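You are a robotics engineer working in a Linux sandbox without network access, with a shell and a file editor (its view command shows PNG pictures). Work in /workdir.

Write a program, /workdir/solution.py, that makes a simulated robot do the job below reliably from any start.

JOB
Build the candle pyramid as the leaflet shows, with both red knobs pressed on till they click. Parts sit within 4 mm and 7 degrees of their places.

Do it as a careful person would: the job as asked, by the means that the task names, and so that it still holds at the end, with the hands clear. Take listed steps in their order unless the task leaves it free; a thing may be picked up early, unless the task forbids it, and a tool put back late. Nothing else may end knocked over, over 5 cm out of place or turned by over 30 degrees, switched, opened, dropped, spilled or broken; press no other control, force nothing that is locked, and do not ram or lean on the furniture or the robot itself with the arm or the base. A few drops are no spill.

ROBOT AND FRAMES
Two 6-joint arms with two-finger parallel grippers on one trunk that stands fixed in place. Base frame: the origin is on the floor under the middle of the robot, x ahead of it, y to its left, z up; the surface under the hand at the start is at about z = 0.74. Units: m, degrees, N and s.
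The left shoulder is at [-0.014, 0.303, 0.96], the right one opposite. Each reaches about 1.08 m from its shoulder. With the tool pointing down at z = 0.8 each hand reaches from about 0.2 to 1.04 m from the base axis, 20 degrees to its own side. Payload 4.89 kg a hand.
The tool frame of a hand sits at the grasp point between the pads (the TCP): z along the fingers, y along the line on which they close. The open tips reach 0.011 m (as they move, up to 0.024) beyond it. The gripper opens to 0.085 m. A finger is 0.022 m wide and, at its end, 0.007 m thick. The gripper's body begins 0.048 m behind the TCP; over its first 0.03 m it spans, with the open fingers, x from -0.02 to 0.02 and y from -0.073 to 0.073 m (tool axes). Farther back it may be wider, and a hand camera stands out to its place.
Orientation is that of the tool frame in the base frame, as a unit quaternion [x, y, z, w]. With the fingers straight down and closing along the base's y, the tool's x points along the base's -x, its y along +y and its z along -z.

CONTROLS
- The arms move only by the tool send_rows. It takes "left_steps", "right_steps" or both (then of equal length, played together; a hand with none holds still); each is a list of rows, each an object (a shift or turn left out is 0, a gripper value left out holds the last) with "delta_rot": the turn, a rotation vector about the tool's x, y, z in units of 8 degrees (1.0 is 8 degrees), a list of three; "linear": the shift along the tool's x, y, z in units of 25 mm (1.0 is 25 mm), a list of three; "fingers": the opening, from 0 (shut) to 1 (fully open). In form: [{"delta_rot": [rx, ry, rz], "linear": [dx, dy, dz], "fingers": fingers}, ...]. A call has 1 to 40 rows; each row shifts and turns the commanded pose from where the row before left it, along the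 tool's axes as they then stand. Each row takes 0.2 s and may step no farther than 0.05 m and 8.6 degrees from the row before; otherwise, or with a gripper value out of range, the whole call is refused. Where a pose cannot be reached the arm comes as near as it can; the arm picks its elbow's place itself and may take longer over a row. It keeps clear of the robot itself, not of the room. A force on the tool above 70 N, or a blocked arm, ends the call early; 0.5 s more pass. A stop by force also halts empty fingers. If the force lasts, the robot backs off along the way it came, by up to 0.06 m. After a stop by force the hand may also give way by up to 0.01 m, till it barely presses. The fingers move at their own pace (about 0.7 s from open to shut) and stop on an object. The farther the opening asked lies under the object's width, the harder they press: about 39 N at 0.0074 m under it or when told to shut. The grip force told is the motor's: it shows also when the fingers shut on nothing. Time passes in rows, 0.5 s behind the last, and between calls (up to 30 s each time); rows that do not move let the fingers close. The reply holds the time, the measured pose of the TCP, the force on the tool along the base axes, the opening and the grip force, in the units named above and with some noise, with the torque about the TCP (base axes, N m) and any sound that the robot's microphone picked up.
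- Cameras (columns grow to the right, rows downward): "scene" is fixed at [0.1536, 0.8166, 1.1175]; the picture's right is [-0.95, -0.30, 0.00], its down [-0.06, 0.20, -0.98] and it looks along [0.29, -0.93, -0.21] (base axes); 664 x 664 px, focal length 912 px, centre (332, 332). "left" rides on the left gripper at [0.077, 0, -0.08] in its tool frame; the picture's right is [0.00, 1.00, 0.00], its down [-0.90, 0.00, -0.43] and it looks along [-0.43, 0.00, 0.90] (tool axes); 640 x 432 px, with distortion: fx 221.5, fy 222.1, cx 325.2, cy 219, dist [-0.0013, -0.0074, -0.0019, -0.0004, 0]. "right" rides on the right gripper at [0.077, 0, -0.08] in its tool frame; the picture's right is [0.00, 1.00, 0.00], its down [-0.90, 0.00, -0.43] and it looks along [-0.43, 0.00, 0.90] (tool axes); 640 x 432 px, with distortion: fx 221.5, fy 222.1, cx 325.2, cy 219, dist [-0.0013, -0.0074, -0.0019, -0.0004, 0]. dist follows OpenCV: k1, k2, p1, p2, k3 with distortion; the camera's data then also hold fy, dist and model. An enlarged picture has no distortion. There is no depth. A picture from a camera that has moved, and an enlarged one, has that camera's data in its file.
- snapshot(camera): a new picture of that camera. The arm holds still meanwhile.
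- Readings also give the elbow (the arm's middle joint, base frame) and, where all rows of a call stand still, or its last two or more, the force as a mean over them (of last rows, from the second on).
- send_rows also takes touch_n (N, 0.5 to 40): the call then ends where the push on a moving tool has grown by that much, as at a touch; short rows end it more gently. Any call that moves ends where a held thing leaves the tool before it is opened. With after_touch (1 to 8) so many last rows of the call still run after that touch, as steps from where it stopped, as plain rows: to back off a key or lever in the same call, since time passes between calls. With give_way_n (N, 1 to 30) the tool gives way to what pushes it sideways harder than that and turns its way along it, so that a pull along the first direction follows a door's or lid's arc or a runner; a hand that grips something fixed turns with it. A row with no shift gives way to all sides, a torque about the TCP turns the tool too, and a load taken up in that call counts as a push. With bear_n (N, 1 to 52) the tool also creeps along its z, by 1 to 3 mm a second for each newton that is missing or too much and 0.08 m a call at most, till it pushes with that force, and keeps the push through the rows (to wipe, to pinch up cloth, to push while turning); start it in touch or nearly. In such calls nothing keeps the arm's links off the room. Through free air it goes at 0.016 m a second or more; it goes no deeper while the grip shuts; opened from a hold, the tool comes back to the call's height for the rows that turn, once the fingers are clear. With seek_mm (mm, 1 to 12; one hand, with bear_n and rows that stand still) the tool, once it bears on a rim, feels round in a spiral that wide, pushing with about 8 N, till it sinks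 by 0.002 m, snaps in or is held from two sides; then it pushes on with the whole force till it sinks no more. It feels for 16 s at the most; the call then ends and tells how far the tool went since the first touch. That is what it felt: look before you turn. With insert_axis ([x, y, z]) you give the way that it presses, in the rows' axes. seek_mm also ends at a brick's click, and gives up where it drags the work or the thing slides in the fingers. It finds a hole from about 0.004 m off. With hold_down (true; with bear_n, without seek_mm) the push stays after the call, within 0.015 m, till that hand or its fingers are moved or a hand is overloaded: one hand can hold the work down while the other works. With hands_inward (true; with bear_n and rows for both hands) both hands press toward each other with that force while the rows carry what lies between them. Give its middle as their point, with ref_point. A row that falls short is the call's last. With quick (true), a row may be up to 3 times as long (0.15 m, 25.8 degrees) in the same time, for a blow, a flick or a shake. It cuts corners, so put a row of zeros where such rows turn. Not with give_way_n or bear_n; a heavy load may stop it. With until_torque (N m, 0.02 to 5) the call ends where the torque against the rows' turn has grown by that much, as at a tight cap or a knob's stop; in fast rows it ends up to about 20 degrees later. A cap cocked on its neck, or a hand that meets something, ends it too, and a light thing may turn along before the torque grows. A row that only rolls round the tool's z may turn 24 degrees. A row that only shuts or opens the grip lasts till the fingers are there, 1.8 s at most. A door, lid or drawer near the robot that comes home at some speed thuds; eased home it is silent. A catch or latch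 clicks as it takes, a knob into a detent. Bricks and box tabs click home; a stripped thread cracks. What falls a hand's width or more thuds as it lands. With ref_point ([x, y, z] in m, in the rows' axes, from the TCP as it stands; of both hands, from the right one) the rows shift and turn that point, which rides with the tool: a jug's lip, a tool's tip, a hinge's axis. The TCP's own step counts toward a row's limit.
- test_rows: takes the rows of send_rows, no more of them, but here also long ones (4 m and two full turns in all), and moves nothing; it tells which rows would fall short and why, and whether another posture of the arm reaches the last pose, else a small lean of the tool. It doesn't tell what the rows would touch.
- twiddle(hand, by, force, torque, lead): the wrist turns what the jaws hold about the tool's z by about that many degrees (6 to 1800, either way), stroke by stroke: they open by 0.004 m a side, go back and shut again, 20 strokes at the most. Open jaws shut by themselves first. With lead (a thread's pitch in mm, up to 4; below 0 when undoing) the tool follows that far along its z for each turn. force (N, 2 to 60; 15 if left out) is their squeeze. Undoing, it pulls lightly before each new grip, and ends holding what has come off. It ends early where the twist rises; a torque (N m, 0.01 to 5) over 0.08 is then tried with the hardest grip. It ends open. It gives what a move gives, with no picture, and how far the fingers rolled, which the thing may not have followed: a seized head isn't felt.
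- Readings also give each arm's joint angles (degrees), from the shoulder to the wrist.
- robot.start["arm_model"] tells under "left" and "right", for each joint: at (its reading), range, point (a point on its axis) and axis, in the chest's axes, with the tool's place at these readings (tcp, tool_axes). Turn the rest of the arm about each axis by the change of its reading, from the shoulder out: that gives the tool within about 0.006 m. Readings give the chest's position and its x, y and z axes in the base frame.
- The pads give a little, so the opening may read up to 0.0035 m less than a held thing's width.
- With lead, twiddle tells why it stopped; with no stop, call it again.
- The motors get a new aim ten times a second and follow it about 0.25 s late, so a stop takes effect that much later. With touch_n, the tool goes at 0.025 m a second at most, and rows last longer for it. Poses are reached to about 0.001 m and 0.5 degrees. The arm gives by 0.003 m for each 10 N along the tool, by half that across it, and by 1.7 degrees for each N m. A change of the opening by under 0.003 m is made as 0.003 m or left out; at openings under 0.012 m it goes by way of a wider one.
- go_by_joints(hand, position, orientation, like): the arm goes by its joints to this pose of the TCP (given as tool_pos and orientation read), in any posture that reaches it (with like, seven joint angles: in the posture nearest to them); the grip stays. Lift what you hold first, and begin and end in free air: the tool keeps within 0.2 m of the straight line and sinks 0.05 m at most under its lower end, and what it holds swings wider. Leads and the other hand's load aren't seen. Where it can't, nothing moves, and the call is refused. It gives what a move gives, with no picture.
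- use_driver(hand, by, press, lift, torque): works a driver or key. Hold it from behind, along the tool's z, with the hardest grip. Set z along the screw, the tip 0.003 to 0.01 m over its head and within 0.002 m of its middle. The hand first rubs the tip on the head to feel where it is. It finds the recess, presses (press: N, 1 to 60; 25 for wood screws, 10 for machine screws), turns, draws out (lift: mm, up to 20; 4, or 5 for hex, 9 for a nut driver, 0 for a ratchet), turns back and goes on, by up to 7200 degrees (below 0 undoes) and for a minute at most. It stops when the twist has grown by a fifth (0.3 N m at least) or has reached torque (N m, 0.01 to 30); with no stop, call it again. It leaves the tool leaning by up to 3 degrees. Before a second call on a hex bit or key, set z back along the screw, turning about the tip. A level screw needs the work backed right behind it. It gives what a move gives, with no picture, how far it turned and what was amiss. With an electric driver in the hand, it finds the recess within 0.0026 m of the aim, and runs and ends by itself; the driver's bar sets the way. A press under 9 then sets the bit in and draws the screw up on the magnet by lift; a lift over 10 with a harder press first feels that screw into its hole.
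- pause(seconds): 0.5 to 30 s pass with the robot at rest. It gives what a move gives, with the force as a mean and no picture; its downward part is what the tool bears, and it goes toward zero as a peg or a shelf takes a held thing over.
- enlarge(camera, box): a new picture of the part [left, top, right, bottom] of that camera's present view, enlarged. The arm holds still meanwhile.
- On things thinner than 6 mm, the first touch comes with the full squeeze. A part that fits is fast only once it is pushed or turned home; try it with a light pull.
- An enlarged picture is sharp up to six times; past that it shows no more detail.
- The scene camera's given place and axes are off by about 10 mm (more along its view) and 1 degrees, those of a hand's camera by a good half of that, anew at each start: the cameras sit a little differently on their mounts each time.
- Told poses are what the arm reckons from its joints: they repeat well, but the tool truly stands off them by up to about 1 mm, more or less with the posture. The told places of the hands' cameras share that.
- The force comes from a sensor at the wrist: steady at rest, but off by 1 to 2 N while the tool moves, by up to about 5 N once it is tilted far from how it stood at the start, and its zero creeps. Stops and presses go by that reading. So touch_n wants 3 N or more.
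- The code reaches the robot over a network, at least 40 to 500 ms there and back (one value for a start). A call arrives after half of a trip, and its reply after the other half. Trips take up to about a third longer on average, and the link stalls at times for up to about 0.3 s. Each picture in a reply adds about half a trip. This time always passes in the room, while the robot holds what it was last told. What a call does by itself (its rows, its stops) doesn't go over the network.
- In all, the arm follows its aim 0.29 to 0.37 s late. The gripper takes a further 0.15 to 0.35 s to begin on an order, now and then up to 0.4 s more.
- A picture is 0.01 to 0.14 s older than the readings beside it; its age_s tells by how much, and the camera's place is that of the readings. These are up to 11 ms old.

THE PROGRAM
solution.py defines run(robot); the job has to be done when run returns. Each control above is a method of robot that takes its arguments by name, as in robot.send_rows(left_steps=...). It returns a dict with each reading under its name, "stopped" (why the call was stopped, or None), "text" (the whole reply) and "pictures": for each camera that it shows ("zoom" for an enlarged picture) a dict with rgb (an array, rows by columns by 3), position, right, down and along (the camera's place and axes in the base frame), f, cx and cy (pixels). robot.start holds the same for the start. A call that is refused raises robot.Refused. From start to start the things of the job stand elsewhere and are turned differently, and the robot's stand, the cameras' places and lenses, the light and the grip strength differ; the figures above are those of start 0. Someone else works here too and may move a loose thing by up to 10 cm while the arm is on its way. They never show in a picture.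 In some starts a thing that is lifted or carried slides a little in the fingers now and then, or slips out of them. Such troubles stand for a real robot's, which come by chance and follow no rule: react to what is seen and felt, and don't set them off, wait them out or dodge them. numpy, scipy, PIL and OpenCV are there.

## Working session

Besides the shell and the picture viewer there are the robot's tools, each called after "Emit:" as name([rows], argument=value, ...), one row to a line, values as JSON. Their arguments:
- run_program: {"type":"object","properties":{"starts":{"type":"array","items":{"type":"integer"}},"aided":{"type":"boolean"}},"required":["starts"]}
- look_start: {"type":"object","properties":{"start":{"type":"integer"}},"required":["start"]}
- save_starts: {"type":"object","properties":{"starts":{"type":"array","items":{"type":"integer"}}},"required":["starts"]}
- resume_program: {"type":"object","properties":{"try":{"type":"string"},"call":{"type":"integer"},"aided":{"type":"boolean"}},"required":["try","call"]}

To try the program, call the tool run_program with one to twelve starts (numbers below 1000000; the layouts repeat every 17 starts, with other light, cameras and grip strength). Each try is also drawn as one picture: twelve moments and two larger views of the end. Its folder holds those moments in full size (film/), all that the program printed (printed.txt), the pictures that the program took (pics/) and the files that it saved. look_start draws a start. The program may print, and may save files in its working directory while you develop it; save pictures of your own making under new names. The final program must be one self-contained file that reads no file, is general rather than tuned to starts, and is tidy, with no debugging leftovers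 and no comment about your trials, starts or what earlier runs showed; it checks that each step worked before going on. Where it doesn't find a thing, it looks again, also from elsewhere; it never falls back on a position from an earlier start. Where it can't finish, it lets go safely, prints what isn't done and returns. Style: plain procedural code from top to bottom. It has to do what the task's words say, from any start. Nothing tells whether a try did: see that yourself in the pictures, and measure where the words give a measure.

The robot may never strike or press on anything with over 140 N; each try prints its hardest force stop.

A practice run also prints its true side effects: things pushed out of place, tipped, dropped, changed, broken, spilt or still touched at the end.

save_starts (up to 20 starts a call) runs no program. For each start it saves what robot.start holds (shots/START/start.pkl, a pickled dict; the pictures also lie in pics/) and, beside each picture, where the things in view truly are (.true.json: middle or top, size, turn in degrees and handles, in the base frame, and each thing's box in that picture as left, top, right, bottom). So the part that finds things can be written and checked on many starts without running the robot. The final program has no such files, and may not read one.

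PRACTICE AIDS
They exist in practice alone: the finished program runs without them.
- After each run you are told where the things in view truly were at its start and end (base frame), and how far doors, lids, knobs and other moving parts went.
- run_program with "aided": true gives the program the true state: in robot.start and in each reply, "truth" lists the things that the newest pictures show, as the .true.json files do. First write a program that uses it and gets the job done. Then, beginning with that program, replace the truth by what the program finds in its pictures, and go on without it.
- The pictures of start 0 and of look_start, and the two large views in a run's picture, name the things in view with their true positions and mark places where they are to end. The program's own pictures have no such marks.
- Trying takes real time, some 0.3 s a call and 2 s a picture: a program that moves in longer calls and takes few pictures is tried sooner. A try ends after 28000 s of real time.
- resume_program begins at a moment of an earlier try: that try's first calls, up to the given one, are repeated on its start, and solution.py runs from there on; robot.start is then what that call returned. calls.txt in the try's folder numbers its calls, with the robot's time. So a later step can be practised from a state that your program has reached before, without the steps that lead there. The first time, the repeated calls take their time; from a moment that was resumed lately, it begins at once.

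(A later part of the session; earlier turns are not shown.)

```bash
cd /workdir/dev && cat h_work.py dev.py
```

```text
# ---------------------------------------------------------------- measuring from close by

def look_round(robot, hand, near, thing, focus, margin=0.012):
    """Two enlarged pictures of these points of a thing, from either side of a tool pose."""
    tree, balls = obstacles(cloth=True), laden_balls(hand, reading[hand]['width'])
    across = unit(near[:3, 1] * [1, 1, 0])
    ahead, views = np.cross(Z, across), []
    for side in (1, -1):
        best = -1, None
        for forth, aside, up in itertools.product((0, 0.05, -0.05, 0.11, -0.11), (0.04, 0.015), (0, 0.04, 0.09)):
            shift = forth * ahead + side * aside * across + up * Z
            tool = within_reach(hand, shifted(near, shift))
            steepness = 90 - angle_between((tool @ CAMERA)[:3, 3] - focus.mean(0), Z)
            rating = min(steepness, 45) / 60 + 4 * aside - 1.5 * np.linalg.norm(shift)
            if rating + 1 > best[0] and reachable(hand, tool, -0.003) and gaps(hand, tool, balls, tree).min() > 0.008:
                best = max(best, (rating + foreseen(hand, tool, focus, thing), tool), key=lambda option: option[0])
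        if best[1] is not None and fly_to_any(robot, hand, best[1:]):
            views.append(look(robot, hand, focus, thing, margin))
    return views


def lookout(hand, part):
    """A tool pose from which the camera has a part before it, with the fingers above all that stands near."""
    middle = carry(part['pose'], middle_of(part['kind']))
    tops = [carry(thing['pose'], SKIN[thing['kind']])[:, 2].max() for thing in parts if apart(thing['pose'], part['pose']) < 0.15]
    yaw, height = heading(middle - shoulder[hand]) - 9 * SIDE[hand], max(tops + [middle[2]]) + 0.045
    poses = [frame([*(middle - (0.03 + 0.003 * lean) * toward(yaw))[:2], height], pointing(yaw, lean)) for lean in (0, 15, 30, -15, 45)]
    return next((pose for pose in poses if reachable(hand, pose, 0.005)), within_reach(hand, poses[2]))


def bare_points(part, low=-1.0):
    """Some points of a part's surface that are not down in a hole, from a height along its axis upward."""
    points = carry(part['pose'], SKIN[part['kind']][SKIN[part['kind']][:, 2] > low][::5])
    return points[points[:, 2] > part.get('floor', 0)]


def inspect(robot, hand, near, part, slack):
    """Looks at a part from two sides, and round about if it has moved, and updates its pose; tells whether it is there."""
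    views = look_round(robot, hand, near, part, bare_points(part), 0.008 + 2 * slack * MM)
    pose, share = refit(part, views, slack)
    found = dict(pose=pose)
    log('  inspect', part['kind'], [v['n'] for v in views], 'share', share, 'moved', (pose - part['pose'])[:3, 3] / MM, 'at', pose[:3, 3], 'tilt', tilt(pose))
    if share < 0.55:
        views = look_round(robot, hand, raised(near, 0.03), part, bare_points(part), 0.045)
        pose, share = best_fit([(pose, share), refit(part, views, slack + 2)])
        found = dict(pose=pose)
        if part['kind'] != 'turntable' or 'seat' not in part:
            found, share = max((found, share), find_near(part, views), key=lambda result: result[1] + 0.12 * (result[0] is found))
        log('  again', part['kind'], [v['n'] for v in views], 'share', share, 'moved', (found['pose'] - part['pose'])[:3, 3] / MM, 'tilt', tilt(found['pose']))
    if share > 0.4:
        part.update(found)
    return share > 0.4


def measure_base(robot, hand, near, spot):
    base = dict(kind='base', pose=world['base'])
    points = carry(base['pose'], outline('base', 1000 * Z)[:, :3] * MM)
    views = look_round(robot, hand, near, base, points[np.linalg.norm(points - spot, axis=1) < (0.11 if apart(frame(spot), base['pose']) < 0.03 else 0.07)])
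    pose, share = fit(base, views, (2, 2, 1, 0.15, 0.15, 1))
    log('  base', [v['n'] for v in views], 'share', share, 'moved', (pose - base['pose'])[:3, 3] / MM, heading(pose[:3, 0]) - heading(base['pose'][:3, 0]), tilt(pose))
    if share < 0.4:
        raise Trouble('the base is not where it was')
    move_base(pose)


def measure_top(robot, hand, near, rod):
    """The middle of the upper end of a pillar or the spindle."""
    top = 2 * middle_of(rod['kind'])
    views = look_round(robot, hand, near, rod, bare_points(rod, top[2] - 0.045))
    lean = 2 if rod['kind'] == 'spindle' else 0.7
    pose, share = fit(rod, views, (1, 1, 0.7, lean, lean, 0))
    log('  top', rod['kind'], [v['n'] for v in views], 'share', share, 'moved', (carry(pose, top) - carry(rod['pose'], top)) / MM, 'tilt', tilt(pose))
    if share < 0.3:
        raise Trouble(f"the {rod['kind']} is not where it was")
    rod['pose'] = pose
    return carry(pose, top)


def measure_grip(robot, hand, part):
    """Looks how the part lies in the fingers."""
    kind = part['kind']
    views = [look(robot, hand, carry(part['pose'], SKIN[kind]), part)]
    part['pose'] = views[0]['tool'] @ part['grip']
    anchor = spun(part['pose'], heading(part['grip'][1, :3]) - 90) @ frame(GRIP[kind][1] * MM * Z)
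    spin = 1 if kind in ('turntable', 'wheel') else 0.1 if kind == 'beam' else 0
    pose, share = fit(part, views, (0.4, 0.4, 0.7, 0.5, 1, 2 * spin), anchor)
    for slack in ((3, 0.4, 4, 2.5, 6, 7 * spin), (5, 0.5, 9, 3, 14, 12 * spin)):
        loose = fit(part, views, slack, anchor)
        log('   grip', views[0]['n'], share, loose[1])
        if loose[1] > share + 0.04:
            pose, share = loose
        if share > 0.6:
            break
    if share < 0.45:
        views = [look(robot, hand, carry(part['pose'], SKIN[kind]), part, 0.035)]
        swung = [anchor @ frame(axes=turn(Y, angle)) @ inv(anchor) @ part['pose'] for angle in range(-75, 76, 15)]
        pose, share = best_fit([(pose, share + 0.1)] + [fit(dict(part, pose=start), views, slack, anchor) for start in swung])
        share -= 0.1 * (share < 0.55)
    log('  grip', views[0]['n'], 'share', share, 'shift', (inv(anchor) @ pose @ inv(part['pose']) @ anchor)[:3, 3] / MM, 'foot', (pose - part['pose'])[:3, 3] / MM, 'turn', Rotation.from_matrix((inv(anchor) @ pose @ inv(part['pose']) @ anchor)[:3, :3]).as_rotvec(degrees=True))
    if share > 0.35:
        part.update(pose=pose, grip=inv(views[0]['tool']) @ pose)
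    return share > 0.35

import pickle, time, os, base64, traceback
np.set_printoptions(precision=2, suppress=True, linewidth=200)
T0 = [time.time(), 0.0, 0, 0]
LAST = [None]
twists = []
RESUME = None
LOGF = open('log.txt', 'w')
def heard(): return [l for l in LAST[0]['text'].split('\n') if 'heard' in l]
def log(*a):
    print(f'[{T0[1]:.0f}|{T0[3]}]', *[round(float(x), 2) if isinstance(x, (float, np.floating)) else x for x in a], file=LOGF, flush=True)
_look, _note, _run, _take_stock = look, note, run, take_stock
def note(reply):
    T0[1] = reply['time']; LAST[0] = reply; return _note(reply)
def look(robot, hand, points=None, thing=None, margin=0.012):
    v = _look(robot, hand, points, thing, margin); T0[2] += 1; v['n'] = T0[2]
    d = {k: x for k, x in v.items() if k != 'image'}
    d.update(world={k: x for k, x in world.items() if k not in ('cloth', 'table')}, parts=[dict(p) for p in parts], table=dict(table_colour), time=T0[1], thing=thing and dict(thing), mounts=dict(mount))
    cv2.imwrite(f'v{T0[2]:03d}.png', robot.last['pictures']['zoom']['rgb'][:, :, ::-1]); pickle.dump(d, open(f'v{T0[2]:03d}.pkl', 'wb'))
    return v
STATE = ('command', 'reading', 'shoulder', 'lens', 'mount', 'table_colour', 'world', 'parts', 'failed', 'mistaken', 'offsets')
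def checkpoint():
    pickle.dump(({k: globals()[k] for k in STATE}, T0), open(f'state{T0[3]}.pkl', 'wb'))
def take_stock(robot, attempt):
    if RESUME is None or attempt: return _take_stock(robot, attempt)
    S, t = pickle.loads(base64.b64decode(RESUME)); T0[1:] = t[1:]
    for k in S:
        if isinstance(S[k], dict): globals()[k].update(S[k])
        else: globals()[k][:] = S[k]
    for p in parts:
        if 'seat' in p: p['seat'] = next(s for s in SEATS if s[0] == p['seat'][0] and s[2][:2] == p['seat'][2][:2]); p.setdefault('clicked', False); p.setdefault('pressed', 0); p.setdefault('righted', 0)
    world['calibrated'] = list(HANDS)
_wake = wake
def wake(robot):
    if RESUME is None: _wake(robot)
class Counted:
    def __init__(s, r): s.r, s.start, s.Refused = r, r.start, r.Refused
    def __getattr__(s, name):
        def call(**k):
            s.last = getattr(s.r, name)(**k); T0[3] += 1; return s.last
        return call
def run(robot):
    try: _run(Counted(robot))
    except Exception: log('CRASH', traceback.format_exc()); raise
    finally: log('real', time.time() - T0[0])
def truly(name='turnt', key='tilt'):
    t = [t for t in LAST[0].get('truth', []) if name in t['name']]
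    return t[0].get(key) if t else ''
```

```bash
cd /workdir/dev && cat i_hands.py j_build.py
```

```text
# ---------------------------------------------------------------- taking and placing

def seize(robot, part, plan):
    """Comes down round a part and shuts the fingers on it."""
    hand, kind = plan['hand'], part['kind']
    fly(robot, hand, raised(plan['pick'], plan['rise']), width=plan['width'] + SPREAD)
    touched = go(robot, hand, plan['pick'], step=0.005, rest=1, touch_n=6)
    short = (reading[hand]['pose'] - plan['pick'])[2, 3]
    if touched: log('  down', touched, (reading[hand]['pose'] - plan['pick'])[:3, 3] / MM, reading[hand]['force'])
    if short < 0.003:
        settle(robot, hand, raised(plan['pick'], max(0, short + 0.0005) if touched else 0))
        offset = carry(inv(reading[hand]['pose']), plan['pick'][:3, 3]) * [1, 0, 1]
        width = set_fingers(robot, hand, 0)
        log('  shut', width / MM, reading[hand]['force'], (reading[hand]['pose'] - plan['pick'])[:3, 3] / MM)
        if abs(width - plan['width']) < max(0.003, 0.11 * plan['width']):
            part.update(hand=hand, grip=shifted(plan['grip'], offset), width=plan['width'], turned=plan['turned'], floor=0, came_from=part['pose'])
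            return
        set_fingers(robot, hand, plan['width'] + SPREAD)
    raise Trouble(f'the fingers did not get round the {kind}')


def push(hand, idle):
    """How hard the tool presses down; idle is what the force read in free air."""
    return reading[hand]['force'][2] - idle


def hover(robot, part, seat, depth):
    """Holds a part still just over a seat so deep; gives what the upward force reads in free air."""
    hand, goal = part['hand'], seat @ inv(part['grip'])
    go(robot, hand, raised(goal, max(depth + 0.003, (command[hand] - goal)[2, 3])), step=0.02)
    settle(robot, hand, raised(goal, depth + 0.003))
    return push(hand, 0)


def lower(robot, part, seat, idle):
    """Brings the held part down toward a seat till it touches; tells how far short of it it ended."""
    touched = go(robot, part['hand'], raised(seat @ inv(part['grip']), -0.003), step=0.002, rest=2, touch_n=7)
    log('  lower', (part['pose'] - seat)[:3, 3] / MM, reading[part['hand']]['force'], touched, heard())
    unload(robot, part['hand'], idle)
    return (part['pose'] - seat)[2, 3]


def twist_ends(part, seat, most):
    """How far, up to so many degrees, there is room to turn the held part either way in its seat."""
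    hand, tree = part['hand'], obstacles()
    balls = hand_balls(round(reading[hand]['width'], 3))

    def roomy(angle):
        tool = raised(spun(seat, angle) @ inv(part['grip']), 0.002)
        return reachable(hand, tool, -0.003) and gaps(hand, tool, balls, tree).min() > 0.001
    return [next((angle for angle in sign * np.arange(most, 0, -4) if roomy(angle)), 0) for sign in (1, -1)]


def twist(robot, part, seat, start, end):
    """Moves the held part from one height and turn over its seat to another; tells how far short of the seat it ends."""
    poses = [spun(raised(seat, height), angle) @ inv(part['grip']) for height, angle in np.linspace(start, end, 4)[1:]]
    send(robot, part['hand'], poses, rest=1)
    return (part['pose'] - seat)[2, 3]


def dip(robot, part, seat, depth, idle):
    """Works a figure's peg into its hole till its foot barely touches the turntable, and tells whether it does.

    The turntable tips if it is borne on, and a figure that is jolted or dropped may jump out of its hole.
    """
    hand, ends, step, jams = part['hand'], twist_ends(part, seat, 8), 0.001, 0
    state = (command[hand] @ part['grip'] - seat)[2, 3], 0
    for angle in ends * 14:
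        start, state = state, (state[0] - step, angle)
        short = twist(robot, part, seat, start, state)
        touching = push(hand, idle) > 1.8
        twists.append((round(short / MM, 1), round(push(hand, idle), 1), truly()))
        step, jams = 0 if touching else min(short, 0.0006 if abs(short - depth) < 0.002 else 0.0011), jams + touching
        if jams > 3 or short < (0.0015 if touching else 0.0005):
            break
    log('  dip', (part['pose'] - seat)[:3, 3] / MM, ' '.join(':'.join(map(str, t)) for t in twists)); twists.clear()
    for angle in ends * 2 * int(short > 0.0028):
        start, state = state, (state[0] + 0.0012, angle)
        twist(robot, part, seat, start, state)
    return short <= 0.0028


def twist_in(robot, part, seat, depth, idle):
    """Works the held part down into a snug seat with a twist to and fro, so that it cannot stick and jolt the figures."""
    states = zip(np.arange(depth + 0.003, -0.007, -0.0012), itertools.chain([0], itertools.cycle(twist_ends(part, seat, 12))))
    for start, end in itertools.pairwise(states):
        short = twist(robot, part, seat, start, end)
        twists.append((round(short / MM), round(push(part['hand'], idle))))
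        if push(part['hand'], idle) > (13 if 0.0012 < short < depth - 0.0012 else 5):
            break
    log('  twist', (part['pose'] - seat)[:3, 3] / MM, ' '.join(f'{a}:{b}' for a, b in twists), twist_ends(part, seat, 12)); twists.clear()
    unload(robot, part['hand'], idle)


def unload(robot, hand, idle):
    """Draws the tool up slowly till it no longer presses."""
    for _ in range(5):
        if push(hand, idle) < 2.5:
            break
        go(robot, hand, raised(command[hand], push(hand, idle) * 0.0003), step=0.002, rest=2)


def press(robot, hand, way, force):
    """Pushes down a little at a time, till the tool has gone this far, bears with this force or something clicks."""
    idle, end = push(hand, 0), reading[hand]['pose'][2, 3] - way
    for _ in range(24):
        if push(hand, idle) > force or reading[hand]['pose'][2, 3] + push(hand, idle) * 0.0001 < end or clicked():
            break
        go(robot, hand, raised(command[hand], -0.002), step=0.001, rest=2, touch_n=25)
    log('   pressed', push(hand, idle), (reading[hand]['pose'][2, 3] - end) / MM, reading[hand]['force'][:2], sounds)
    unload(robot, hand, idle)


def clicked():
    return any('snap' in sound or 'click' in sound for sound in sounds)


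def insert(robot, part, seat, depth):
    """Puts the held part into a seat, feeling round for the hole if it lands on the rim; tells whether it went in."""
    hand, kind = part['hand'], part['kind']
    on_turntable = kind in FIGURES and apart(seat, world['base']) < 0.05
    ahead = unit(((seat - world['base'])[:3, 3] if on_turntable else np.cross(Z, command[hand][:3, 1])) * [1, 1, 0])
    sounds.clear()
    for forth, aside in ((0, 0), (1.5, 0), (-1.5, 0), (0, 1.5), (0, -1.5), (3, 0), (-3, 0)):
        # The turntable slides away from a peg that comes down on the inner rim of a hole, but tips under one on the outer.
        aim = shifted(seat, ((forth - 0.3 * on_turntable) * ahead + aside * np.cross(ahead, Z)) * MM)
        idle = hover(robot, part, aim, depth)
        if on_turntable:
            if dip(robot, part, aim, depth, idle):
                return True
        elif kind in ('candle', 'pillar') and depth:
            twist_in(robot, part, aim, depth, idle)
        else:
            short = lower(robot, part, aim, idle)
            if kind in TIGHT and 0.0022 < short < depth - 0.0015:
                press(robot, hand, short, 28)
        if not on_turntable and (part['pose'] - aim)[2, 3] < max(depth - 0.003, 0.003):
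            return True
        go(robot, hand, raised(command[hand], 0.006), step=0.002)
        if not measure_grip(robot, hand, part):
            break
    return False


def let_go(robot, part):
    """Opens the fingers and draws them up clear of the part. The tree, which jumps easily, first settles between them."""
    hand = part.pop('hand')
    if part['kind'] == 'tree' and tilt(part['pose']) < 8:
        set_fingers(robot, hand, reading[hand]['width'] + 0.001)
    set_fingers(robot, hand, max(part['width'], reading[hand]['width']) + SPREAD)
    go(robot, hand, within_reach(hand, raised(command[hand], rise_for(part, command[hand]))), step=0.01)


def set_down(robot, part, rests):
    """Puts the held part down outside the pyramid, in the first of these poses that there is a way to."""
    hand, kind = part['hand'], part['kind']
    for rest in rests:
        depth = SUNK[kind] * MM if kind in SUNK and tilt(rest) < 8 else 0
        if fly_to_any(robot, hand, [within_reach(hand, raised(rest @ inv(part['grip']), depth + 0.025))]):
            break
    else:
        raise Trouble(f'there is no way to put the {kind} down')
    measure_grip(robot, hand, part)
    if not insert(robot, part, rest, depth):
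        lower(robot, part, rest, hover(robot, part, rest, depth))
    let_go(robot, part)
    part.update(loose_part(kind, part['pose']))


def put_back(robot, part):
    """Puts the held part back where it came from, or else on a clear spot of the table."""
    tree, cloth = obstacles(), cKDTree(world['cloth'])
    rests = [part['came_from']] + [spun(rest, a) for rest in resting_places(part) for a in range(0, 360, 30)]
    rests = (rest for rest in rests if placing_risk(part, rest, 0, 0.005, tree, cloth) < np.inf)
    set_down(robot, part, itertools.chain(itertools.islice(rests, 12), [part['came_from']]))


def push_home(robot, hand, part):
    """Presses on the top of a seated part with the shut finger tips."""
    top, tree, balls = carry(part['pose'], (TIGHT[part['kind']] * MM + 0.008) * Z), obstacles(part), hand_balls(0.0)
    yaw = heading(top - shoulder[hand])
    poses = [frame(top, pointing(yaw, lean, roll)) @ frame(-finger_reach(0) * Z) for lean in (0, 10, 20, 30) for roll in range(-150, 151, 30)]
    poses = [pose for pose in poses if reachable(hand, pose) and gaps(hand, raised(pose, -0.016), balls, tree).min() > 0.002]
    if not poses:
        raise Trouble(f"there is no room to press the {part['kind']} home")
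    above = min(poses, key=lambda pose: posture_change(hand, pose) + 10 * angle_between(pose[:3, 2], -Z))
    set_fingers(robot, hand, 0)
    fly(robot, hand, raised(above, 0.02))
    settle(robot, hand, above)
    sounds.clear()
    go(robot, hand, raised(above, -0.012), step=0.002, rest=1, touch_n=5)
    log('   tips', (reading[hand]['pose'] - above)[:3, 3] / MM, sounds)
    press(robot, hand, 0.012, 52 if part['kind'] == 'knob' else 42)
    part.update(pressed=part['pressed'] + 1, clicked=part['clicked'] or clicked())
    go(robot, hand, raised(above, 0.02), step=0.01)
    set_fingers(robot, hand, 0.06)


def nudge(robot, part):
    """Pushes a part that lies where the fingers cannot get round it a little way into the open."""
    plan = choose_nudge(part)
    if not plan:
        raise Trouble(f"the {part['kind']} cannot be got at")
    hand, first, stroke, shift = plan
    log('nudge', part['kind'], hand, first[:3, 3], first[:3, 2], stroke / MM)
    make_room(robot, hand)
    set_fingers(robot, hand, 0)
    fly(robot, hand, raised(first, 0.04))
    if go(robot, hand, first, step=0.005, rest=1, touch_n=6):
        go(robot, hand, raised(command[hand], 0.002), step=0.002)
    go(robot, hand, shifted(command[hand], stroke), step=0.003, rest=1, touch_n=8)
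    log('  nudged', (command[hand] - first)[:3, 3] / MM, reading[hand]['force'])
    part['pose'] = shifted(part['pose'], shift + ((command[hand] - first)[:3, 3] - stroke) * [1, 1, 0])
    go(robot, hand, raised(shifted(command[hand], -0.004 * unit(stroke)), 0.04), step=0.005)


def retreat(robot, hand):
    """Draws a hand straight up out of the work; a load is kept low."""
    command[hand] = reading[hand]['pose']
    if not held(hand) and reading[hand]['width'] > 0.003 and reading[hand]['squeeze'] > 8:
        set_fingers(robot, hand, reading[hand]['width'] + 0.012)
    above = [raised(command[hand], rise) for rise in np.arange(0.02 if held(hand) else 0.98 - command[hand][2, 3], 0, -0.02)]
    above = [pose for pose in above if apart(off_wall(hand, pose), within_reach(hand, pose)) < 0.005]
    if above:
        go(robot, hand, within_reach(hand, above[0]), step=0.005, touch_n=20)
    if not held(hand) and abs(reading[hand]['width'] - 0.06) > 0.01:
        set_fingers(robot, hand, 0.06)


def free_hand(robot, hand):
    """Takes a hand out of the work, and puts down what it holds."""
    retreat(robot, hand)
    if held(hand):
        put_back(robot, held(hand))
        retreat(robot, hand)


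# ---------------------------------------------------------------- building

# The seats in the leaflet's order: what goes there, what it goes into or onto, its place (on the turntable, or else on
# the base) and how deep it goes (mm).
SEATS = [(('turntable',), 'base', (0, 0, -8), 10),
         *[(FIGURES, 'turntable', (x, y, 12), 7) for x, y in NICHES],
         *[(('candle',), 'base', (x, y, -11), 12.4) for x, y in CUPS],
         *[(('pillar',), 'base', (x, y, -10), 10) for x, y in POSTS],
         (('spindle',), 'turntable', (0, 0, 19), 20),
         (('beam',), 'pillar', (0, 0, 100), 22),
         *[(('knob',), 'pillar', (x, y, 112), 10) for x, y in POSTS],
         (('wheel',), 'spindle', (0, 0, 137), 14)]
# The parts that may need a push, with the height of their tops (mm).
TIGHT = {'candle': 63, 'pillar': 132, 'spindle': 140, 'knob': 21}


def open_seats():
    return [seat for seat in SEATS if all(part['seat'] != seat for part in built())]


def pose_of(seat):
    _, host, spot, _ = seat
    pose = built(host)[0]['pose'] if host == 'turntable' and built(host) else raised(world['base'], -0.008 * (host == 'turntable'))
    return frame(carry(pose, np.multiply(spot, MM)), turn(Z, heading(pose[:3, 0])))


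def home_of(part):
    """The pose in its seat that is nearest to a part's present one."""
    seat = pose_of(part['seat'])
    off = heading(part['pose'][:3, 0]) - heading(seat[:3, 0])
    return spun(seat, off - wrap(off, PERIOD[part['kind']]) if part['kind'] in PERIOD else off)


def errors_of(part):
    """How far a part's middle is beside and above its place (mm), and how far the part is turned from it (degrees)."""
    home, middle = home_of(part), middle_of(part['kind'])
    x, y, z = (carry(part['pose'], middle) - carry(home, middle)) / MM
    return np.hypot(x, y), z, np.degrees(Rotation.from_matrix((inv(home) @ part['pose'])[:3, :3]).magnitude())


def sits_well(part):
    aside, above, turned = errors_of(part)
    return aside < 2.7 and abs(above) < 2.5 and turned < 4.5


def measure_seat(robot, hand, near, seat):
    """Looks at what a seat is in or on, and gives the seat's pose."""
    host, depth, target = seat[1], seat[3] * MM, pose_of(seat)
    if host == 'base':
        measure_base(robot, hand, near, target[:3, 3] + depth * Z)
        return pose_of(seat)
    if host == 'turntable':
        if not inspect(robot, hand, near, built(host)[0], 1.5):
            raise Trouble('the turntable is not where it was')
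        return pose_of(seat)
    rods = built('pillar') if seat[0] == ('beam',) else [min(built(host), key=lambda rod: apart(rod['pose'], target))]
    tops = [measure_top(robot, hand, near, rod) for rod in rods]
    off = wrap(heading(tops[0] - tops[1]) - heading(target[:3, 0]), 180) if len(tops) == 2 else 0
    return spun(frame(np.mean(tops, 0) - depth * Z, target[:3, :3]), off)


def line_up(robot, part, seat):
    """Carries the held part over its seat and measures both; gives the stages of the way in as poses and depths, and the turn."""
    hand, kind, depth = part['hand'], part['kind'], seat[3] * MM
    for _ in range(3):
        turned = choose_turn(part, pose_of(seat), depth)
        over = within_reach(hand, raised(spun(pose_of(seat), turned) @ inv(part['grip']), depth + (0.05 if kind == 'beam' else 0.02)))
        fly(robot, hand, over)
        target = spun(measure_seat(robot, hand, over, seat), turned)
        stages = [(target, depth)]
        if kind == 'beam':
            stages.insert(0, (frame(measure_top(robot, hand, over, built('spindle')[0]) - 0.010 * Z, target[:3, :3]), 0.010))
        fly(robot, hand, over)
        if not measure_grip(robot, hand, part):
            raise Trouble(f'the {kind} cannot be made out in the fingers')
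        if placing_risk(part, target, depth, 0.005, obstacles(), cKDTree(world['cloth'])) < np.inf:
            return stages, turned
    raise Trouble(f'there is no room to put the {kind} in')


def place(robot, part, seat):
    """Puts the held part into its seat and lets go."""
    for _ in range(2):
        stages, turned = line_up(robot, part, seat)
        if all(insert(robot, part, *stage) for stage in stages):
            break
    else:
        raise Trouble(f"the {part['kind']} does not go in")
    target, depth = stages[-1]
    part.update(seat=seat, floor=target[2, 3] + depth * (part['kind'] in SUNK), clicked=clicked(), pressed=0, righted=0)
    let_go(robot, part)
    part['pose'] = spun(target, -turned)


def straighten(robot, hand, part):
    """Grips a part that is askew in its seat and sets it right."""
    plan, floor, home = choose_grasp(part, part['pose'], 0, hands=[hand]), part['floor'], home_of(part)
    part['righted'] += 1
    if not plan:
        return
    seize(robot, part, plan)
    part['floor'] = floor
    measure_grip(robot, hand, part)
    seat, idle = part.pop('seat'), push(hand, 0)
    go(robot, hand, raised(home @ inv(part['grip']), max(0, (part['pose'] - home)[2, 3])), step=0.002, rest=2, touch_n=15)
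    if part['kind'] in FIGURES:
        dip(robot, part, home, seat[3] * MM, idle)
    else:
        lower(robot, part, home, idle)
    let_go(robot, part)
    part.update(seat=seat, pose=home)


def follow_turntable(part):
    """Keeps the turntable and the figures on it together, after one of them has been measured."""
    if part['kind'] in FIGURES:
        turntable, spot = built('turntable')[0], part['seat'][2]
        x, y, z = carry(inv(turntable['pose']), part['pose'][:3, 3]) / MM
        off = wrap(heading((x, y)) - heading(spot))
        if 5 < abs(off) < 60 and abs(np.hypot(x, y) - np.hypot(*spot[:2])) < 3 and abs(z - spot[2]) < 2.5 + 0.2 * min(tilt(part['pose']), 20):
            turntable['pose'] = spun(turntable['pose'], off)
    for figure in built(*FIGURES):
        if figure is not part:
            figure['pose'] = home_of(figure)


def secure(robot, hand, part):
    """Looks how a part sits in its seat, and presses it home or sets it right as long as there is need and hope."""
    kind = part['kind']
    while True:
        near = command[hand] if apart(command[hand], part['pose']) < 0.05 else lookout(hand, part)
        there = inspect(robot, hand, near, part, 2)
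        if kind in ('turntable', *FIGURES):
            follow_turntable(part)
        aside, above, turned = errors_of(part)
        log('  seated', kind, there, aside, above, turned, part['clicked'])
        if not there or apart(part['pose'], home_of(part)) > 0.005 or above > part['seat'][3] - 1 or tilt(part['pose']) > 20:
            del part['seat']
            raise Trouble(f'the {kind} is not in its seat')
        if kind in TIGHT and aside < 2.7 and part['pressed'] < 2 and (above > 2 or kind == 'knob' and not part['clicked']):
            push_home(robot, hand, part)
        elif not sits_well(part) and part['righted'] < 3:
            straighten(robot, hand, part)
        else:
            return


def review(robot):
    """Looks at all that is built from three sides, and sees to the parts that do not sit well."""
    hand = min(HANDS, key=lambda hand: np.linalg.norm(world['base'][:3, 3] - shoulder[hand]))
    make_room(robot, hand)
    views = list(round_base(robot, hand, ((-90, 0, 0.26, 0), (0, 20, 0.28, 0), (90, 0, 0.26, 0))))
    views = [dict(view, near=depth_map(view, built())) for view in views]
    pose, share = fit(slabs()[0], views, (2, 2, 1, 0.15, 0.15, 1))
    log('review', [v['n'] for v in views], share, (pose - world['base'])[:3, 3] / MM)
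    if share < 0.4:
        raise Trouble('the base is not where it was')
    move_base(pose)
    for part in built('wheel') or sorted(built(), key=lambda part: (part['kind'] not in FIGURES, SEATS.index(part['seat']))):
        others = [thing for thing in parts if thing is not part]
        pose, share = refit(part, [dict(view, near=depth_map(view, others)) for view in views], 2)
        log('  review', part['kind'], share, np.array(errors_of(dict(part, pose=pose))))
        if share < 0.45 or not sits_well(dict(part, pose=pose)) or part['kind'] == 'knob' and not (part['clicked'] or part['pressed'] > 1):
            try:
                secure(robot, hand, part)
            except Trouble:
                if 'seat' in part:
                    raise


def choose_way(part, seat):
    """The plan for a part, and the resting place that it leads to if the part has to be gripped anew."""
    target, depth = pose_of(seat), seat[3] * MM
    plan = choose_grasp(part, target, depth)
    cost = plan['cost'] + 4 * (part['kind'] == 'knob' and tilt(part['pose']) > 20) if plan else np.inf
    rest, relay = choose_relay(part, target, depth, cost + 0.5) if cost > 3.4 else (None, None)
    return (rest, relay) if relay else (None, plan)


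def size_up(robot, part, seat):
    """Looks at a loose part with the hand that is to take it; gives what choose_way gives."""
    looked = []
    while True:
        rest, plan = choose_way(part, seat)
        hand = plan['hand'] if plan else min(HANDS, key=lambda hand: np.linalg.norm(part['pose'][:3, 3] - shoulder[hand]))
        log(part['kind'], seat[2], hand, plan and ('slant', round(angle_between(plan['grip'][:3, 2], -Z)), 'wide', round(plan['width'] / MM), 'firm', round(plan['firm'], 1), 'cost', round(plan['cost'], 2)), 'relay' * (rest is not None))
        make_room(robot, hand)
        if hand in looked:
            return rest, plan
        looked.append(hand)
        if abs(reading[hand]['width'] - 0.06) > 0.01:
            set_fingers(robot, hand, 0.06)
        near = within_reach(hand, raised(plan['pick'], plan['rise'] + 0.01)) if plan else lookout(hand, part)
        if not inspect(robot, hand, near, part, 4):
            mistaken.append(part)
            raise Trouble(f"the {part['kind']} is not where it was")


def fetch(robot, seat):
    """Takes the part that is easiest to get for a seat; gives it, and the place to lay it if it must be gripped anew."""
    def ease(part):
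        plan = choose_grasp(part, pose_of(seat), seat[3] * MM)
        return part['kind'] == 'tree', plan['cost'] if plan else np.inf
    choice = [part for part in parts if part['kind'] in seat[0] and 'seat' not in part]
    if not choice:
        raise Trouble(f"no {' or '.join(seat[0])} was found")
    part = min(choice, key=ease)
    for nudges in itertools.count():
        rest, plan = size_up(robot, part, seat)
        if plan and (plan['cost'] < 7 or nudges > 1 or not choose_nudge(part)):
            break
        if nudges == 4:
            raise Trouble(f"the {part['kind']} cannot be taken")
        nudge(robot, part)
    failed.append((part['kind'], plan['hand'], plan['pick']))
    seize(robot, part, plan)
    go(robot, plan['hand'], raised(plan['pick'], plan['rise']), step=0.008)
    return part, rest


def fill(robot, seat):
    """Does the next step toward filling a seat."""
    part, rest = fetch(robot, seat)
    hand = part['hand']
    if rest is not None:
        set_down(robot, part, [spun(rest, part['turned'])])
    else:
        place(robot, part, seat)
        for placed in [part] + [figure for figure in built(*FIGURES) if figure is not part and part['kind'] in FIGURES]:
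            secure(robot, hand, placed)
    failed.pop()
    if world.pop('thud', False):
        raise Trouble('something was heard to fall')


def take_stock(robot, attempt):
    """Frees both hands, checks what is built, and finds all other parts."""
    for hand in HANDS:
        free_hand(robot, hand)
    world.pop('thud', None)
    views = survey(robot, attempt)
    if built():
        review(robot)
    parts[:] = built()
    hiding = [part for part in built() if part['kind'] != 'turntable']
    find_all([dict(view, near=np.minimum(view['near'], depth_map(view, hiding))) for view in views])


def finish(robot):
    """Puts down what a hand still holds, and takes both hands clear."""
    for hand in HANDS:
        try:
            free_hand(robot, hand)
            park(robot, hand)
        except (Trouble, robot.Refused) as trouble:
            print(f'The {hand} hand could not be put away: {trouble}.')


def run(robot):
    wake(robot)
    setbacks = []
    while len(setbacks) < 20 and setbacks.count(len(built())) < 6:
        try:
            take_stock(robot, len(setbacks))
            while open_seats():
                checkpoint()
                if open_seats()[0][0] in (('spindle',), ('wheel',)):
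                    review(robot)
                fill(robot, open_seats()[0])
            break
        except (Trouble, robot.Refused) as trouble:
            log('TROUBLE', trouble)
            print(f'Setback: {trouble}.')
            setbacks.append(len(built()))
    finish(robot)
    undone = [' or '.join(seat[0]) + ' not in place' for seat in open_seats()]
    undone += [part['kind'] + ' askew' for part in built() if not sits_well(part)]
    undone += ['no click heard from a knob' for part in built('knob') if not part['clicked']]
    print('Not done: ' + ', '.join(undone) + '.' if undone else 'The pyramid is built.')
```

```bash
cd /workdir/dev && cat d_see.py off.py; cat resume.sh show.sh
```

```text
# ---------------------------------------------------------------- pictures

def as_view(hand, picture):
    """A picture with its poses. The camera's data are steadier than the tool's reading, but stand off it by a fixed amount."""
    told = frame(picture['position'], np.column_stack([picture['right'], picture['down'], picture['along']])) @ inv(CAMERA)
    offsets[hand].append(reading[hand]['pose'] @ inv(told))
    tool = np.mean(offsets[hand], 0) @ told
    return dict(hand=hand, told=told, tool=tool, camera=tool @ mount[hand], width=reading[hand]['width'], f=picture['f'],
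                centre=np.array([picture['cx'], picture['cy']]) - 0.5, size=np.array(picture['rgb'].shape[1::-1]),
                image=cv2.GaussianBlur(picture['rgb'].astype(np.float32), (0, 0), 0.7) + 8)


def project(view, points):
    local = carry(inv(view['camera']), points)
    return view['centre'] + view['f'] * local[..., :2] / np.maximum(local[..., 2:], 0.01)


def box_round(hand, tool, points, margin):
    """The corners of the part of a hand camera's picture that shows these points."""
    local, size = carry(inv(tool @ mount[hand]), points), lens[hand]['size']
    depth = np.maximum(local[:, 2:], 0.03)
    pixels, pad = lens[hand]['centre'] + lens[hand]['f'] * local[:, :2] / depth, lens[hand]['f'] * margin / np.median(depth)
    span = np.maximum(np.ptp(pixels, axis=0) + 2 * pad, 95)
    low = np.clip((pixels.min(0) + pixels.max(0) - span) / 2, 0, size - 95)
    return low, np.clip((pixels.min(0) + pixels.max(0) + span) / 2, low + 95, size)


def look(robot, hand, points=None, thing=None, margin=0.012):
    """An undistorted picture from a hand's camera: all of its view, or enlarged on these points of a thing."""
    box = ((0, 0), lens[hand]['size']) if points is None else box_round(hand, reading[hand]['pose'], points, margin)
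    view = as_view(hand, robot.enlarge(camera=hand, box=np.ravel(box).astype(int).tolist())['pictures']['zoom'])
    view['near'] = depth_map(view, [part for part in parts if part is not thing and (points is not None or 'hand' in part)])
    return view


def foreseen(hand, tool, points, thing):
    """The share of a thing's points that the camera would see with the tool at this pose."""
    low, high = box_round(hand, tool, points, 0.01)
    view = dict(tool=tool, camera=tool @ mount[hand], width=reading[hand]['width'], f=3 * lens[hand]['f'],
                centre=3 * (lens[hand]['centre'] - low), size=np.int32(3 * (high - low)))
    others = [dict(part, pose=tool @ part['grip']) if part.get('hand') == hand else part for part in parts if part is not thing]
    view['near'] = depth_map(view, others)
    return in_sight(view, points).mean()


def aimed(point, distance, axes):
    """The tool pose with these axes whose camera looks at the point from this far."""
    return frame(point - axes @ (distance * CAMERA[:3, 2] + CAMERA[:3, 3]), axes)


def sample(image, pixels):
    flat = pixels.reshape(-1, pixels.shape[-2], 2).astype(np.float32)
    values = cv2.remap(image, flat, None, cv2.INTER_LINEAR, borderMode=cv2.BORDER_REPLICATE)
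    return values.reshape(pixels.shape[:-1] + image.shape[2:])


def depth_map(view, others=()):
    """How near the view's own gripper and the other things are, at a quarter of the picture's size."""
    balls = hand_balls(round(view['width'], 3)).copy()
    balls[:, :3] = carry(view['tool'], balls[:, :3])
    skins = [carry(thing['pose'], SKIN[thing['kind']][::2]) for thing in others]
    balls = np.vstack([balls] + [np.column_stack([skin, np.full(len(skin), 2 * MM)]) for skin in skins])
    depth, pixels = carry(inv(view['camera']), balls[:, :3])[:, 2], project(view, balls[:, :3]) / 4
    size = view['f'] * balls[:, 3] / np.maximum(depth, 0.01) / 4
    near = np.full(view['size'][::-1] // 4 + 1, 9, np.float32)
    shown = np.flatnonzero((depth > 0.04) & (abs(pixels - view['size'] / 8) < view['size'] / 8 + size[:, None]).all(1))
    for i in shown[np.argsort(-depth[shown])]:
        cv2.circle(near, (round(pixels[i, 0]), round(pixels[i, 1])), int(size[i] + 1), float(depth[i]), -1)
    return near


def in_sight(view, points):
    pixels, depth = project(view, points), carry(inv(view['camera']), points)[:, 2]
    inside = (pixels > 5).all(1) & (pixels < view['size'] - 6).all(1) & (depth > 0.04)
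    cells = np.where(inside[:, None], pixels / 4 + 0.5, 0).astype(int)
    x, y, z = carry(inv(view['tool']), points).T
    pinched = (abs(abs(y) - view['width'] / 2) < 0.0015) & (abs(x) < 0.012) & (abs(z) < 0.026)
    return inside & ~pinched & (view['near'][cells[:, 1], cells[:, 0]] > depth - 0.004)


# ---------------------------------------------------------------- fitting a shape to the edges in pictures

MIX = np.array([[1 / 3, 1 / 3, 1 / 3], [2, -2, 0], [0, 1.5, -1.5]], np.float32)


def edge_profiles(view, pixels, normals, reach):
    """Steps along each normal, and how sharply brightness and colour change there."""
    steps = np.arange(-np.ceil(reach) - 3, np.ceil(reach) + 3.1, 0.5)
    line, along = pixels[:, None] + steps[:, None] * normals[:, None], normals[:, None, ::-1] * [1, -1]
    profile = np.mean([sample(view['image'], line + k * along) for k in (-1.5, 0, 1.5)], axis=0)
    slope = 2 * ndimage.gaussian_filter1d(profile, 1.5, axis=1, order=1) / ndimage.gaussian_filter1d(profile, 8, axis=1)
    return steps, np.linalg.norm(slope @ MIX.T, axis=2)


def contour(thing, pose, view, anchor):
    """The visible edge points of a thing, their pixels and normals, and their shift for a nudge of the anchor."""
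    curves = outline(thing['kind'], carry(inv(pose), view['camera'][:3, 3]) / MM)
    points = carry(pose, curves[:, :3] * MM)
    shown = in_sight(view, points) & (points[:, 2] > thing.get('floor', 0))
    points, tangents = points[shown], curves[shown, 3:] @ pose[:3, :3].T
    pixels = project(view, points)
    normals = unit(project(view, points + 1e-4 * tangents) - pixels)[:, ::-1] * [1, -1]
    moves = [np.tile(axis, (len(points), 1)) for axis in anchor[:3, :3].T]
    moves += [np.cross(axis, points - anchor[:3, 3]) for axis in anchor[:3, :3].T]
    slopes = np.column_stack([((project(view, points + 1e-5 * m) - pixels) * normals).sum(1) / 1e-5 for m in moves])
    return pixels, normals, slopes


def edge_peaks(steps, strength, reach):
    """For each profile the offset and strength of the sharpest edge near its middle."""
    rated = np.sqrt(strength) * np.exp(-0.5 * (steps / reach) ** 2)
    crest = (strength[:, 1:-1] > strength[:, :-2]) & (strength[:, 1:-1] >= strength[:, 2:])
    best, rows = (rated[:, 1:-1] * crest).argmax(1) + 1, np.arange(len(strength))
    a, b, c = (strength[rows, best + k] for k in (-1, 0, 1))
    return steps[best] + 0.25 * np.clip((c - a) / np.maximum(2 * b - a - c, 1e-9), -1, 1), b


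def best_fit(results):
    return max(results, key=lambda result: result[1])


def fit(thing, views, slack, anchor=None):
    """Moves a thing's pose onto the edges in the views; returns it and the share of its outline that was found.

    slack is how far off the pose may be, in mm along and degrees about the axes of the anchor.
    """
    anchor = thing['pose'] if anchor is None else anchor
    sigma, local = np.r_[np.multiply(slack[:3], MM), np.radians(slack[3:])] + 1e-7, inv(anchor) @ thing['pose']

    def contours(step):
        moved = nudged(anchor, step)
        found = [(view, *contour(thing, moved @ local, view, moved)) for view in views]
        return [c for c in found if len(c[1]) >= 8]

    def refine(step, reaches):
        share = 0.0
        for reach in reaches:
            found = contours(step)
            if not found:
                return 0.0, step
            peaks = [edge_peaks(*edge_profiles(view, pixels, normals, reach), reach) for view, pixels, normals, _ in found]
            (miss, strength), slopes = np.hstack(peaks), np.vstack([c[3] for c in found])
            trust, change = np.clip((strength - 0.012) / 0.03, 0, 1), np.zeros(6)
            for _ in range(4):
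                weight = trust / (1 + ((miss - slopes @ change) / (0.3 * reach)) ** 2) ** 2 / 4
                normal = slopes.T @ (weight[:, None] * slopes) + np.diag(sigma ** -2)
                change = np.linalg.solve(normal, slopes.T @ (weight * miss) - step / sigma ** 2)
            step, share = step + change, np.mean(trust * (abs(miss - slopes @ change) < 1.0))
        return share, step

    # Many random poses are rated on the edge profiles, and the best few are refined.
    trials, rating = np.random.default_rng(0).normal(size=(3000, 6)) * sigma, np.zeros(3000)
    trials[0], blur = 0, 1.5
    for view, pixels, normals, slopes in contours(np.zeros(6)):
        shifts = trials @ slopes.T
        reach = min(60, np.percentile(abs(shifts), 99) + 2)
        steps, strength = edge_profiles(view, pixels, normals, reach)
        blur = max(blur, reach / 10)
        strength = ndimage.maximum_filter1d(np.minimum(strength, 0.08), int(reach / 5) + 1, axis=1)
        cells = np.clip(np.round((shifts - steps[0]) * 2), 0, len(steps) - 1).astype(int)
        rating += ndimage.gaussian_filter1d(strength, reach / 10 + 1, axis=1)[np.arange(len(pixels)), cells].sum(1)
    starts = [trials[0], *trials[np.argsort(-rating)[:4]]]
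    step = max((refine(start, (2 * blur, 1.4 * blur, blur, 2)) for start in starts), key=lambda result: result[0])[1]
    share, step = refine(step, (2, 1.5, 1.5))
    return nudged(anchor, step) @ local, share

import glob,sys,pickle,json,time
for _f in sorted(glob.glob('/workdir/dev/[a-k]_*.py')): exec(compile(open(_f).read(),_f,'exec'))
np.set_printoptions(precision=4,suppress=True,linewidth=200)
def log(*a): print(*[round(float(x),4) if isinstance(x,(float,np.floating)) else x for x in a])
shoulder.update(left=np.array([.06,.42,.96]),right=np.array([.06,-.42,.96])); mount.update(left=CAMERA,right=CAMERA)
def load(run,n):
    f=glob.glob(f'/workdir/runs/{run}/v{n:03d}.pkl')[0]
    d=pickle.load(open(f,'rb')); d['rgb']=cv2.imread(f[:-4]+'.png')[:,:,::-1].copy()
    d['image']=cv2.GaussianBlur(d['rgb'].astype(np.float32),(0,0),0.7)+8
    d['size']=np.array(d['rgb'].shape[1::-1])
    if 'near' not in d: d['near']=depth_map(d)
    return d
def draw(view,pts,im=None,col=(0,255,0),scale=1):
    if im is None: im=cv2.resize(view['rgb'][:,:,::-1],None,fx=scale,fy=scale,interpolation=cv2.INTER_CUBIC)
    for u in project(view,pts): cv2.circle(im,tuple(np.round(((u+.5)*scale-.5)*16).astype(int).clip(-99999,99999).tolist()),12,col,-1,cv2.LINE_AA,4)
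    return im
def overlay(view,kind,pose,im=None,col=(255,255,0),scale=1,others=()):
    P=carry(pose,outline(kind,carry(inv(pose),view['camera'][:3,3])/MM)[:,:3]*MM)
    return draw(view,P[in_sight(view,P)],im,col,scale)
def truth(s):
    T={}
    for c in ('scene','left','right'):
        for t in json.load(open(f'/workdir/shots/{s%17}/pics/000_{c}.true.json'))['things']: T[(t['name'],tuple(t['centre']))]=t
    return list(T.values())
sys.path.append('/workdir')
from mont import mont
def state(run):
    d=glob.glob(f'/workdir/runs/{run}')[0]
    st=pickle.load(open(d+'/state.pkl','rb')); mount.update(st['mount']); table_colour.update(st['table']); world.clear(); world['base']=st['base']; parts.clear(); shoulder.update(st['shoulder'])
    import re
    ns=[int(x) for l in open(d+'/log.txt') if 'overview' in l for x in re.findall(r'\d+',l.split('overview')[1])]
    V=[load(run,n) for n in ns]
    for h in HANDS: learn_table_colour(h,[v for v in V if v['hand']==h])
    return V
NAMES={'thin candle':'candle','turned pillar':'pillar','wooden tree':'tree','wooden snowman':'snowman','thin spindle':'spindle','white turntable':'turntable','green beam':'beam','vane wheel':'wheel','round knob':'knob'}
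MID={'candle':31.5,'pillar':66,'tree':27.5,'snowman':26.5,'spindle':70,'turntable':19.5,'beam':6,'wheel':20,'knob':10.5}
def err(s,kind,pose):
    c=carry(pose,MID[kind]*MM*Z); T=[t for t in truth(s) if NAMES.get(t['name'])==kind]
    if not T: return -1.
    return min(np.linalg.norm(c-t['centre']) for t in T)/MM
for _h in HANDS: lens[_h]=dict(f=221.5,centre=np.array([325.,219]),size=np.array([640,432])); command[_h]=frame([.4,-.6*SIDE[_h],1.06],pointing(0)); reading[_h]=dict(pose=command[_h],width=.085,squeeze=0)
def scatter(sets,title='',W=620,H=520):
    A=np.vstack([s[0] for s in sets if len(s[0])]); lo,hi=A.min(0),A.max(0); pad=(hi-lo)*.04+1e-9; lo=lo-pad; hi=hi+pad
    im=np.full((H,W,3),255,np.uint8); f=lambda p:(int((p[0]-lo[0])/(hi[0]-lo[0])*W),int(H-(p[1]-lo[1])/(hi[1]-lo[1])*H))
    for k in (0,1):
        st=10**np.floor(np.log10((hi-lo)[k]/3)); st*=5 if (hi-lo)[k]/st>20 else 2 if (hi-lo)[k]/st>12 else 1
        for x in np.arange(np.ceil(lo[k]/st)*st,hi[k],st):
            a,b=((x,lo[1]),(x,hi[1])) if k==0 else ((lo[0],x),(hi[0],x)); cv2.line(im,f(a),f(b),(220,220,220)); cv2.putText(im,f'{x:.3g}',(f(a)[0]+2,f(a)[1]-3),0,.4,(0,0,0))
    for P,c,r in sets:
        for p in P: cv2.circle(im,f(p),r,c,-1)
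    cv2.putText(im,title,(200,14),0,.55,(0,0,0)); return im
def loadstate(run,call):
    S,t=pickle.load(open(f'/workdir/runs/{run}/state{call}.pkl','rb'))
    for k in S:
        if isinstance(S[k],dict): globals()[k].clear(); globals()[k].update(S[k])
        else: globals()[k][:]=S[k]
    for p in parts:
        if 'seat' in p: p['seat']=next(s for s in SEATS if s[0]==p['seat'][0] and s[2][:2]==p['seat'][2][:2])
def dry():
    g=globals(); g['test']=lambda *a:''
    def send(robot,hand,poses,width=None,**k):
        for i,p in enumerate(poses):
            a,s,l=posture(hand,p); print('   ',i+1,hand,p[:3,3].round(3),a.round(),round(s,3),reachable(hand,p),'wrist',l[0,:3].round(2))
        if poses: command[hand]=poses[-1]; reading[hand]['pose']=poses[-1]
    g['send']=send
    class Stop(Exception): pass
    def look(*a,**k): print('look'); return None
    g['look']=look
def loadview(run,call,n):
    loadstate(run,call); d=pickle.load(open(f'/workdir/runs/{run}/v{n:03d}.pkl','rb'))
    world.update(d['world']); parts[:]=d['parts']
    for p in parts:
        if 'seat' in p: p['seat']=next(s for s in SEATS if s[0]==p['seat'][0] and s[2][:2]==p['seat'][2][:2])
    return d
def plot(centre,half=0.2,extra=(),S=500):
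    im=np.full((S,S,3),255,np.uint8); f=lambda P:np.int32((np.asarray(centre[:2])-P[:,:2])[:,::-1]/half*S/2+S/2)
    for u in f(world['table']): cv2.circle(im,tuple(u.tolist()),1,(220,220,220),-1)
    for u in f(world['cloth']): cv2.circle(im,tuple(u.tolist()),1,(0,140,0),-1)
    P=obstacles().data; P=P[np.argsort(P[:,2])]
    for u,z in zip(f(P),P[:,2]):
        t=min(1,(z-.74)/.14); cv2.circle(im,tuple(u.tolist()),1,(int(255*(1-t)),int(160*(1-t)),int(255*t)),-1)
    for Q,c in extra:
        for u in f(np.atleast_2d(Q)): cv2.circle(im,tuple(u.tolist()),2,c,-1)
    return im
#!/bin/bash
# usage: resume.sh run call
cd /workdir/dev
python3 -c "
import base64;print('RESUME =',repr(base64.b64encode(open('/workdir/runs/$1/state$2.pkl','rb').read()).decode()))" > /tmp/resume.py
./build.sh /tmp/resume.py $3
#!/bin/bash
# usage: show.sh run [from_time [to_time]]
echo == $1; grep -v -E "cal |found|overview|board|leaflet|carry|   grip|  shut" /workdir/runs/$1/log.txt | sed 's/np.float64//g; s/  */ /g' | awk -F'[[|]' -v a=${2:-0} -v b=${3:-99999} '$2>=a && $2<=b' | cut -c1-${W:-150}
```

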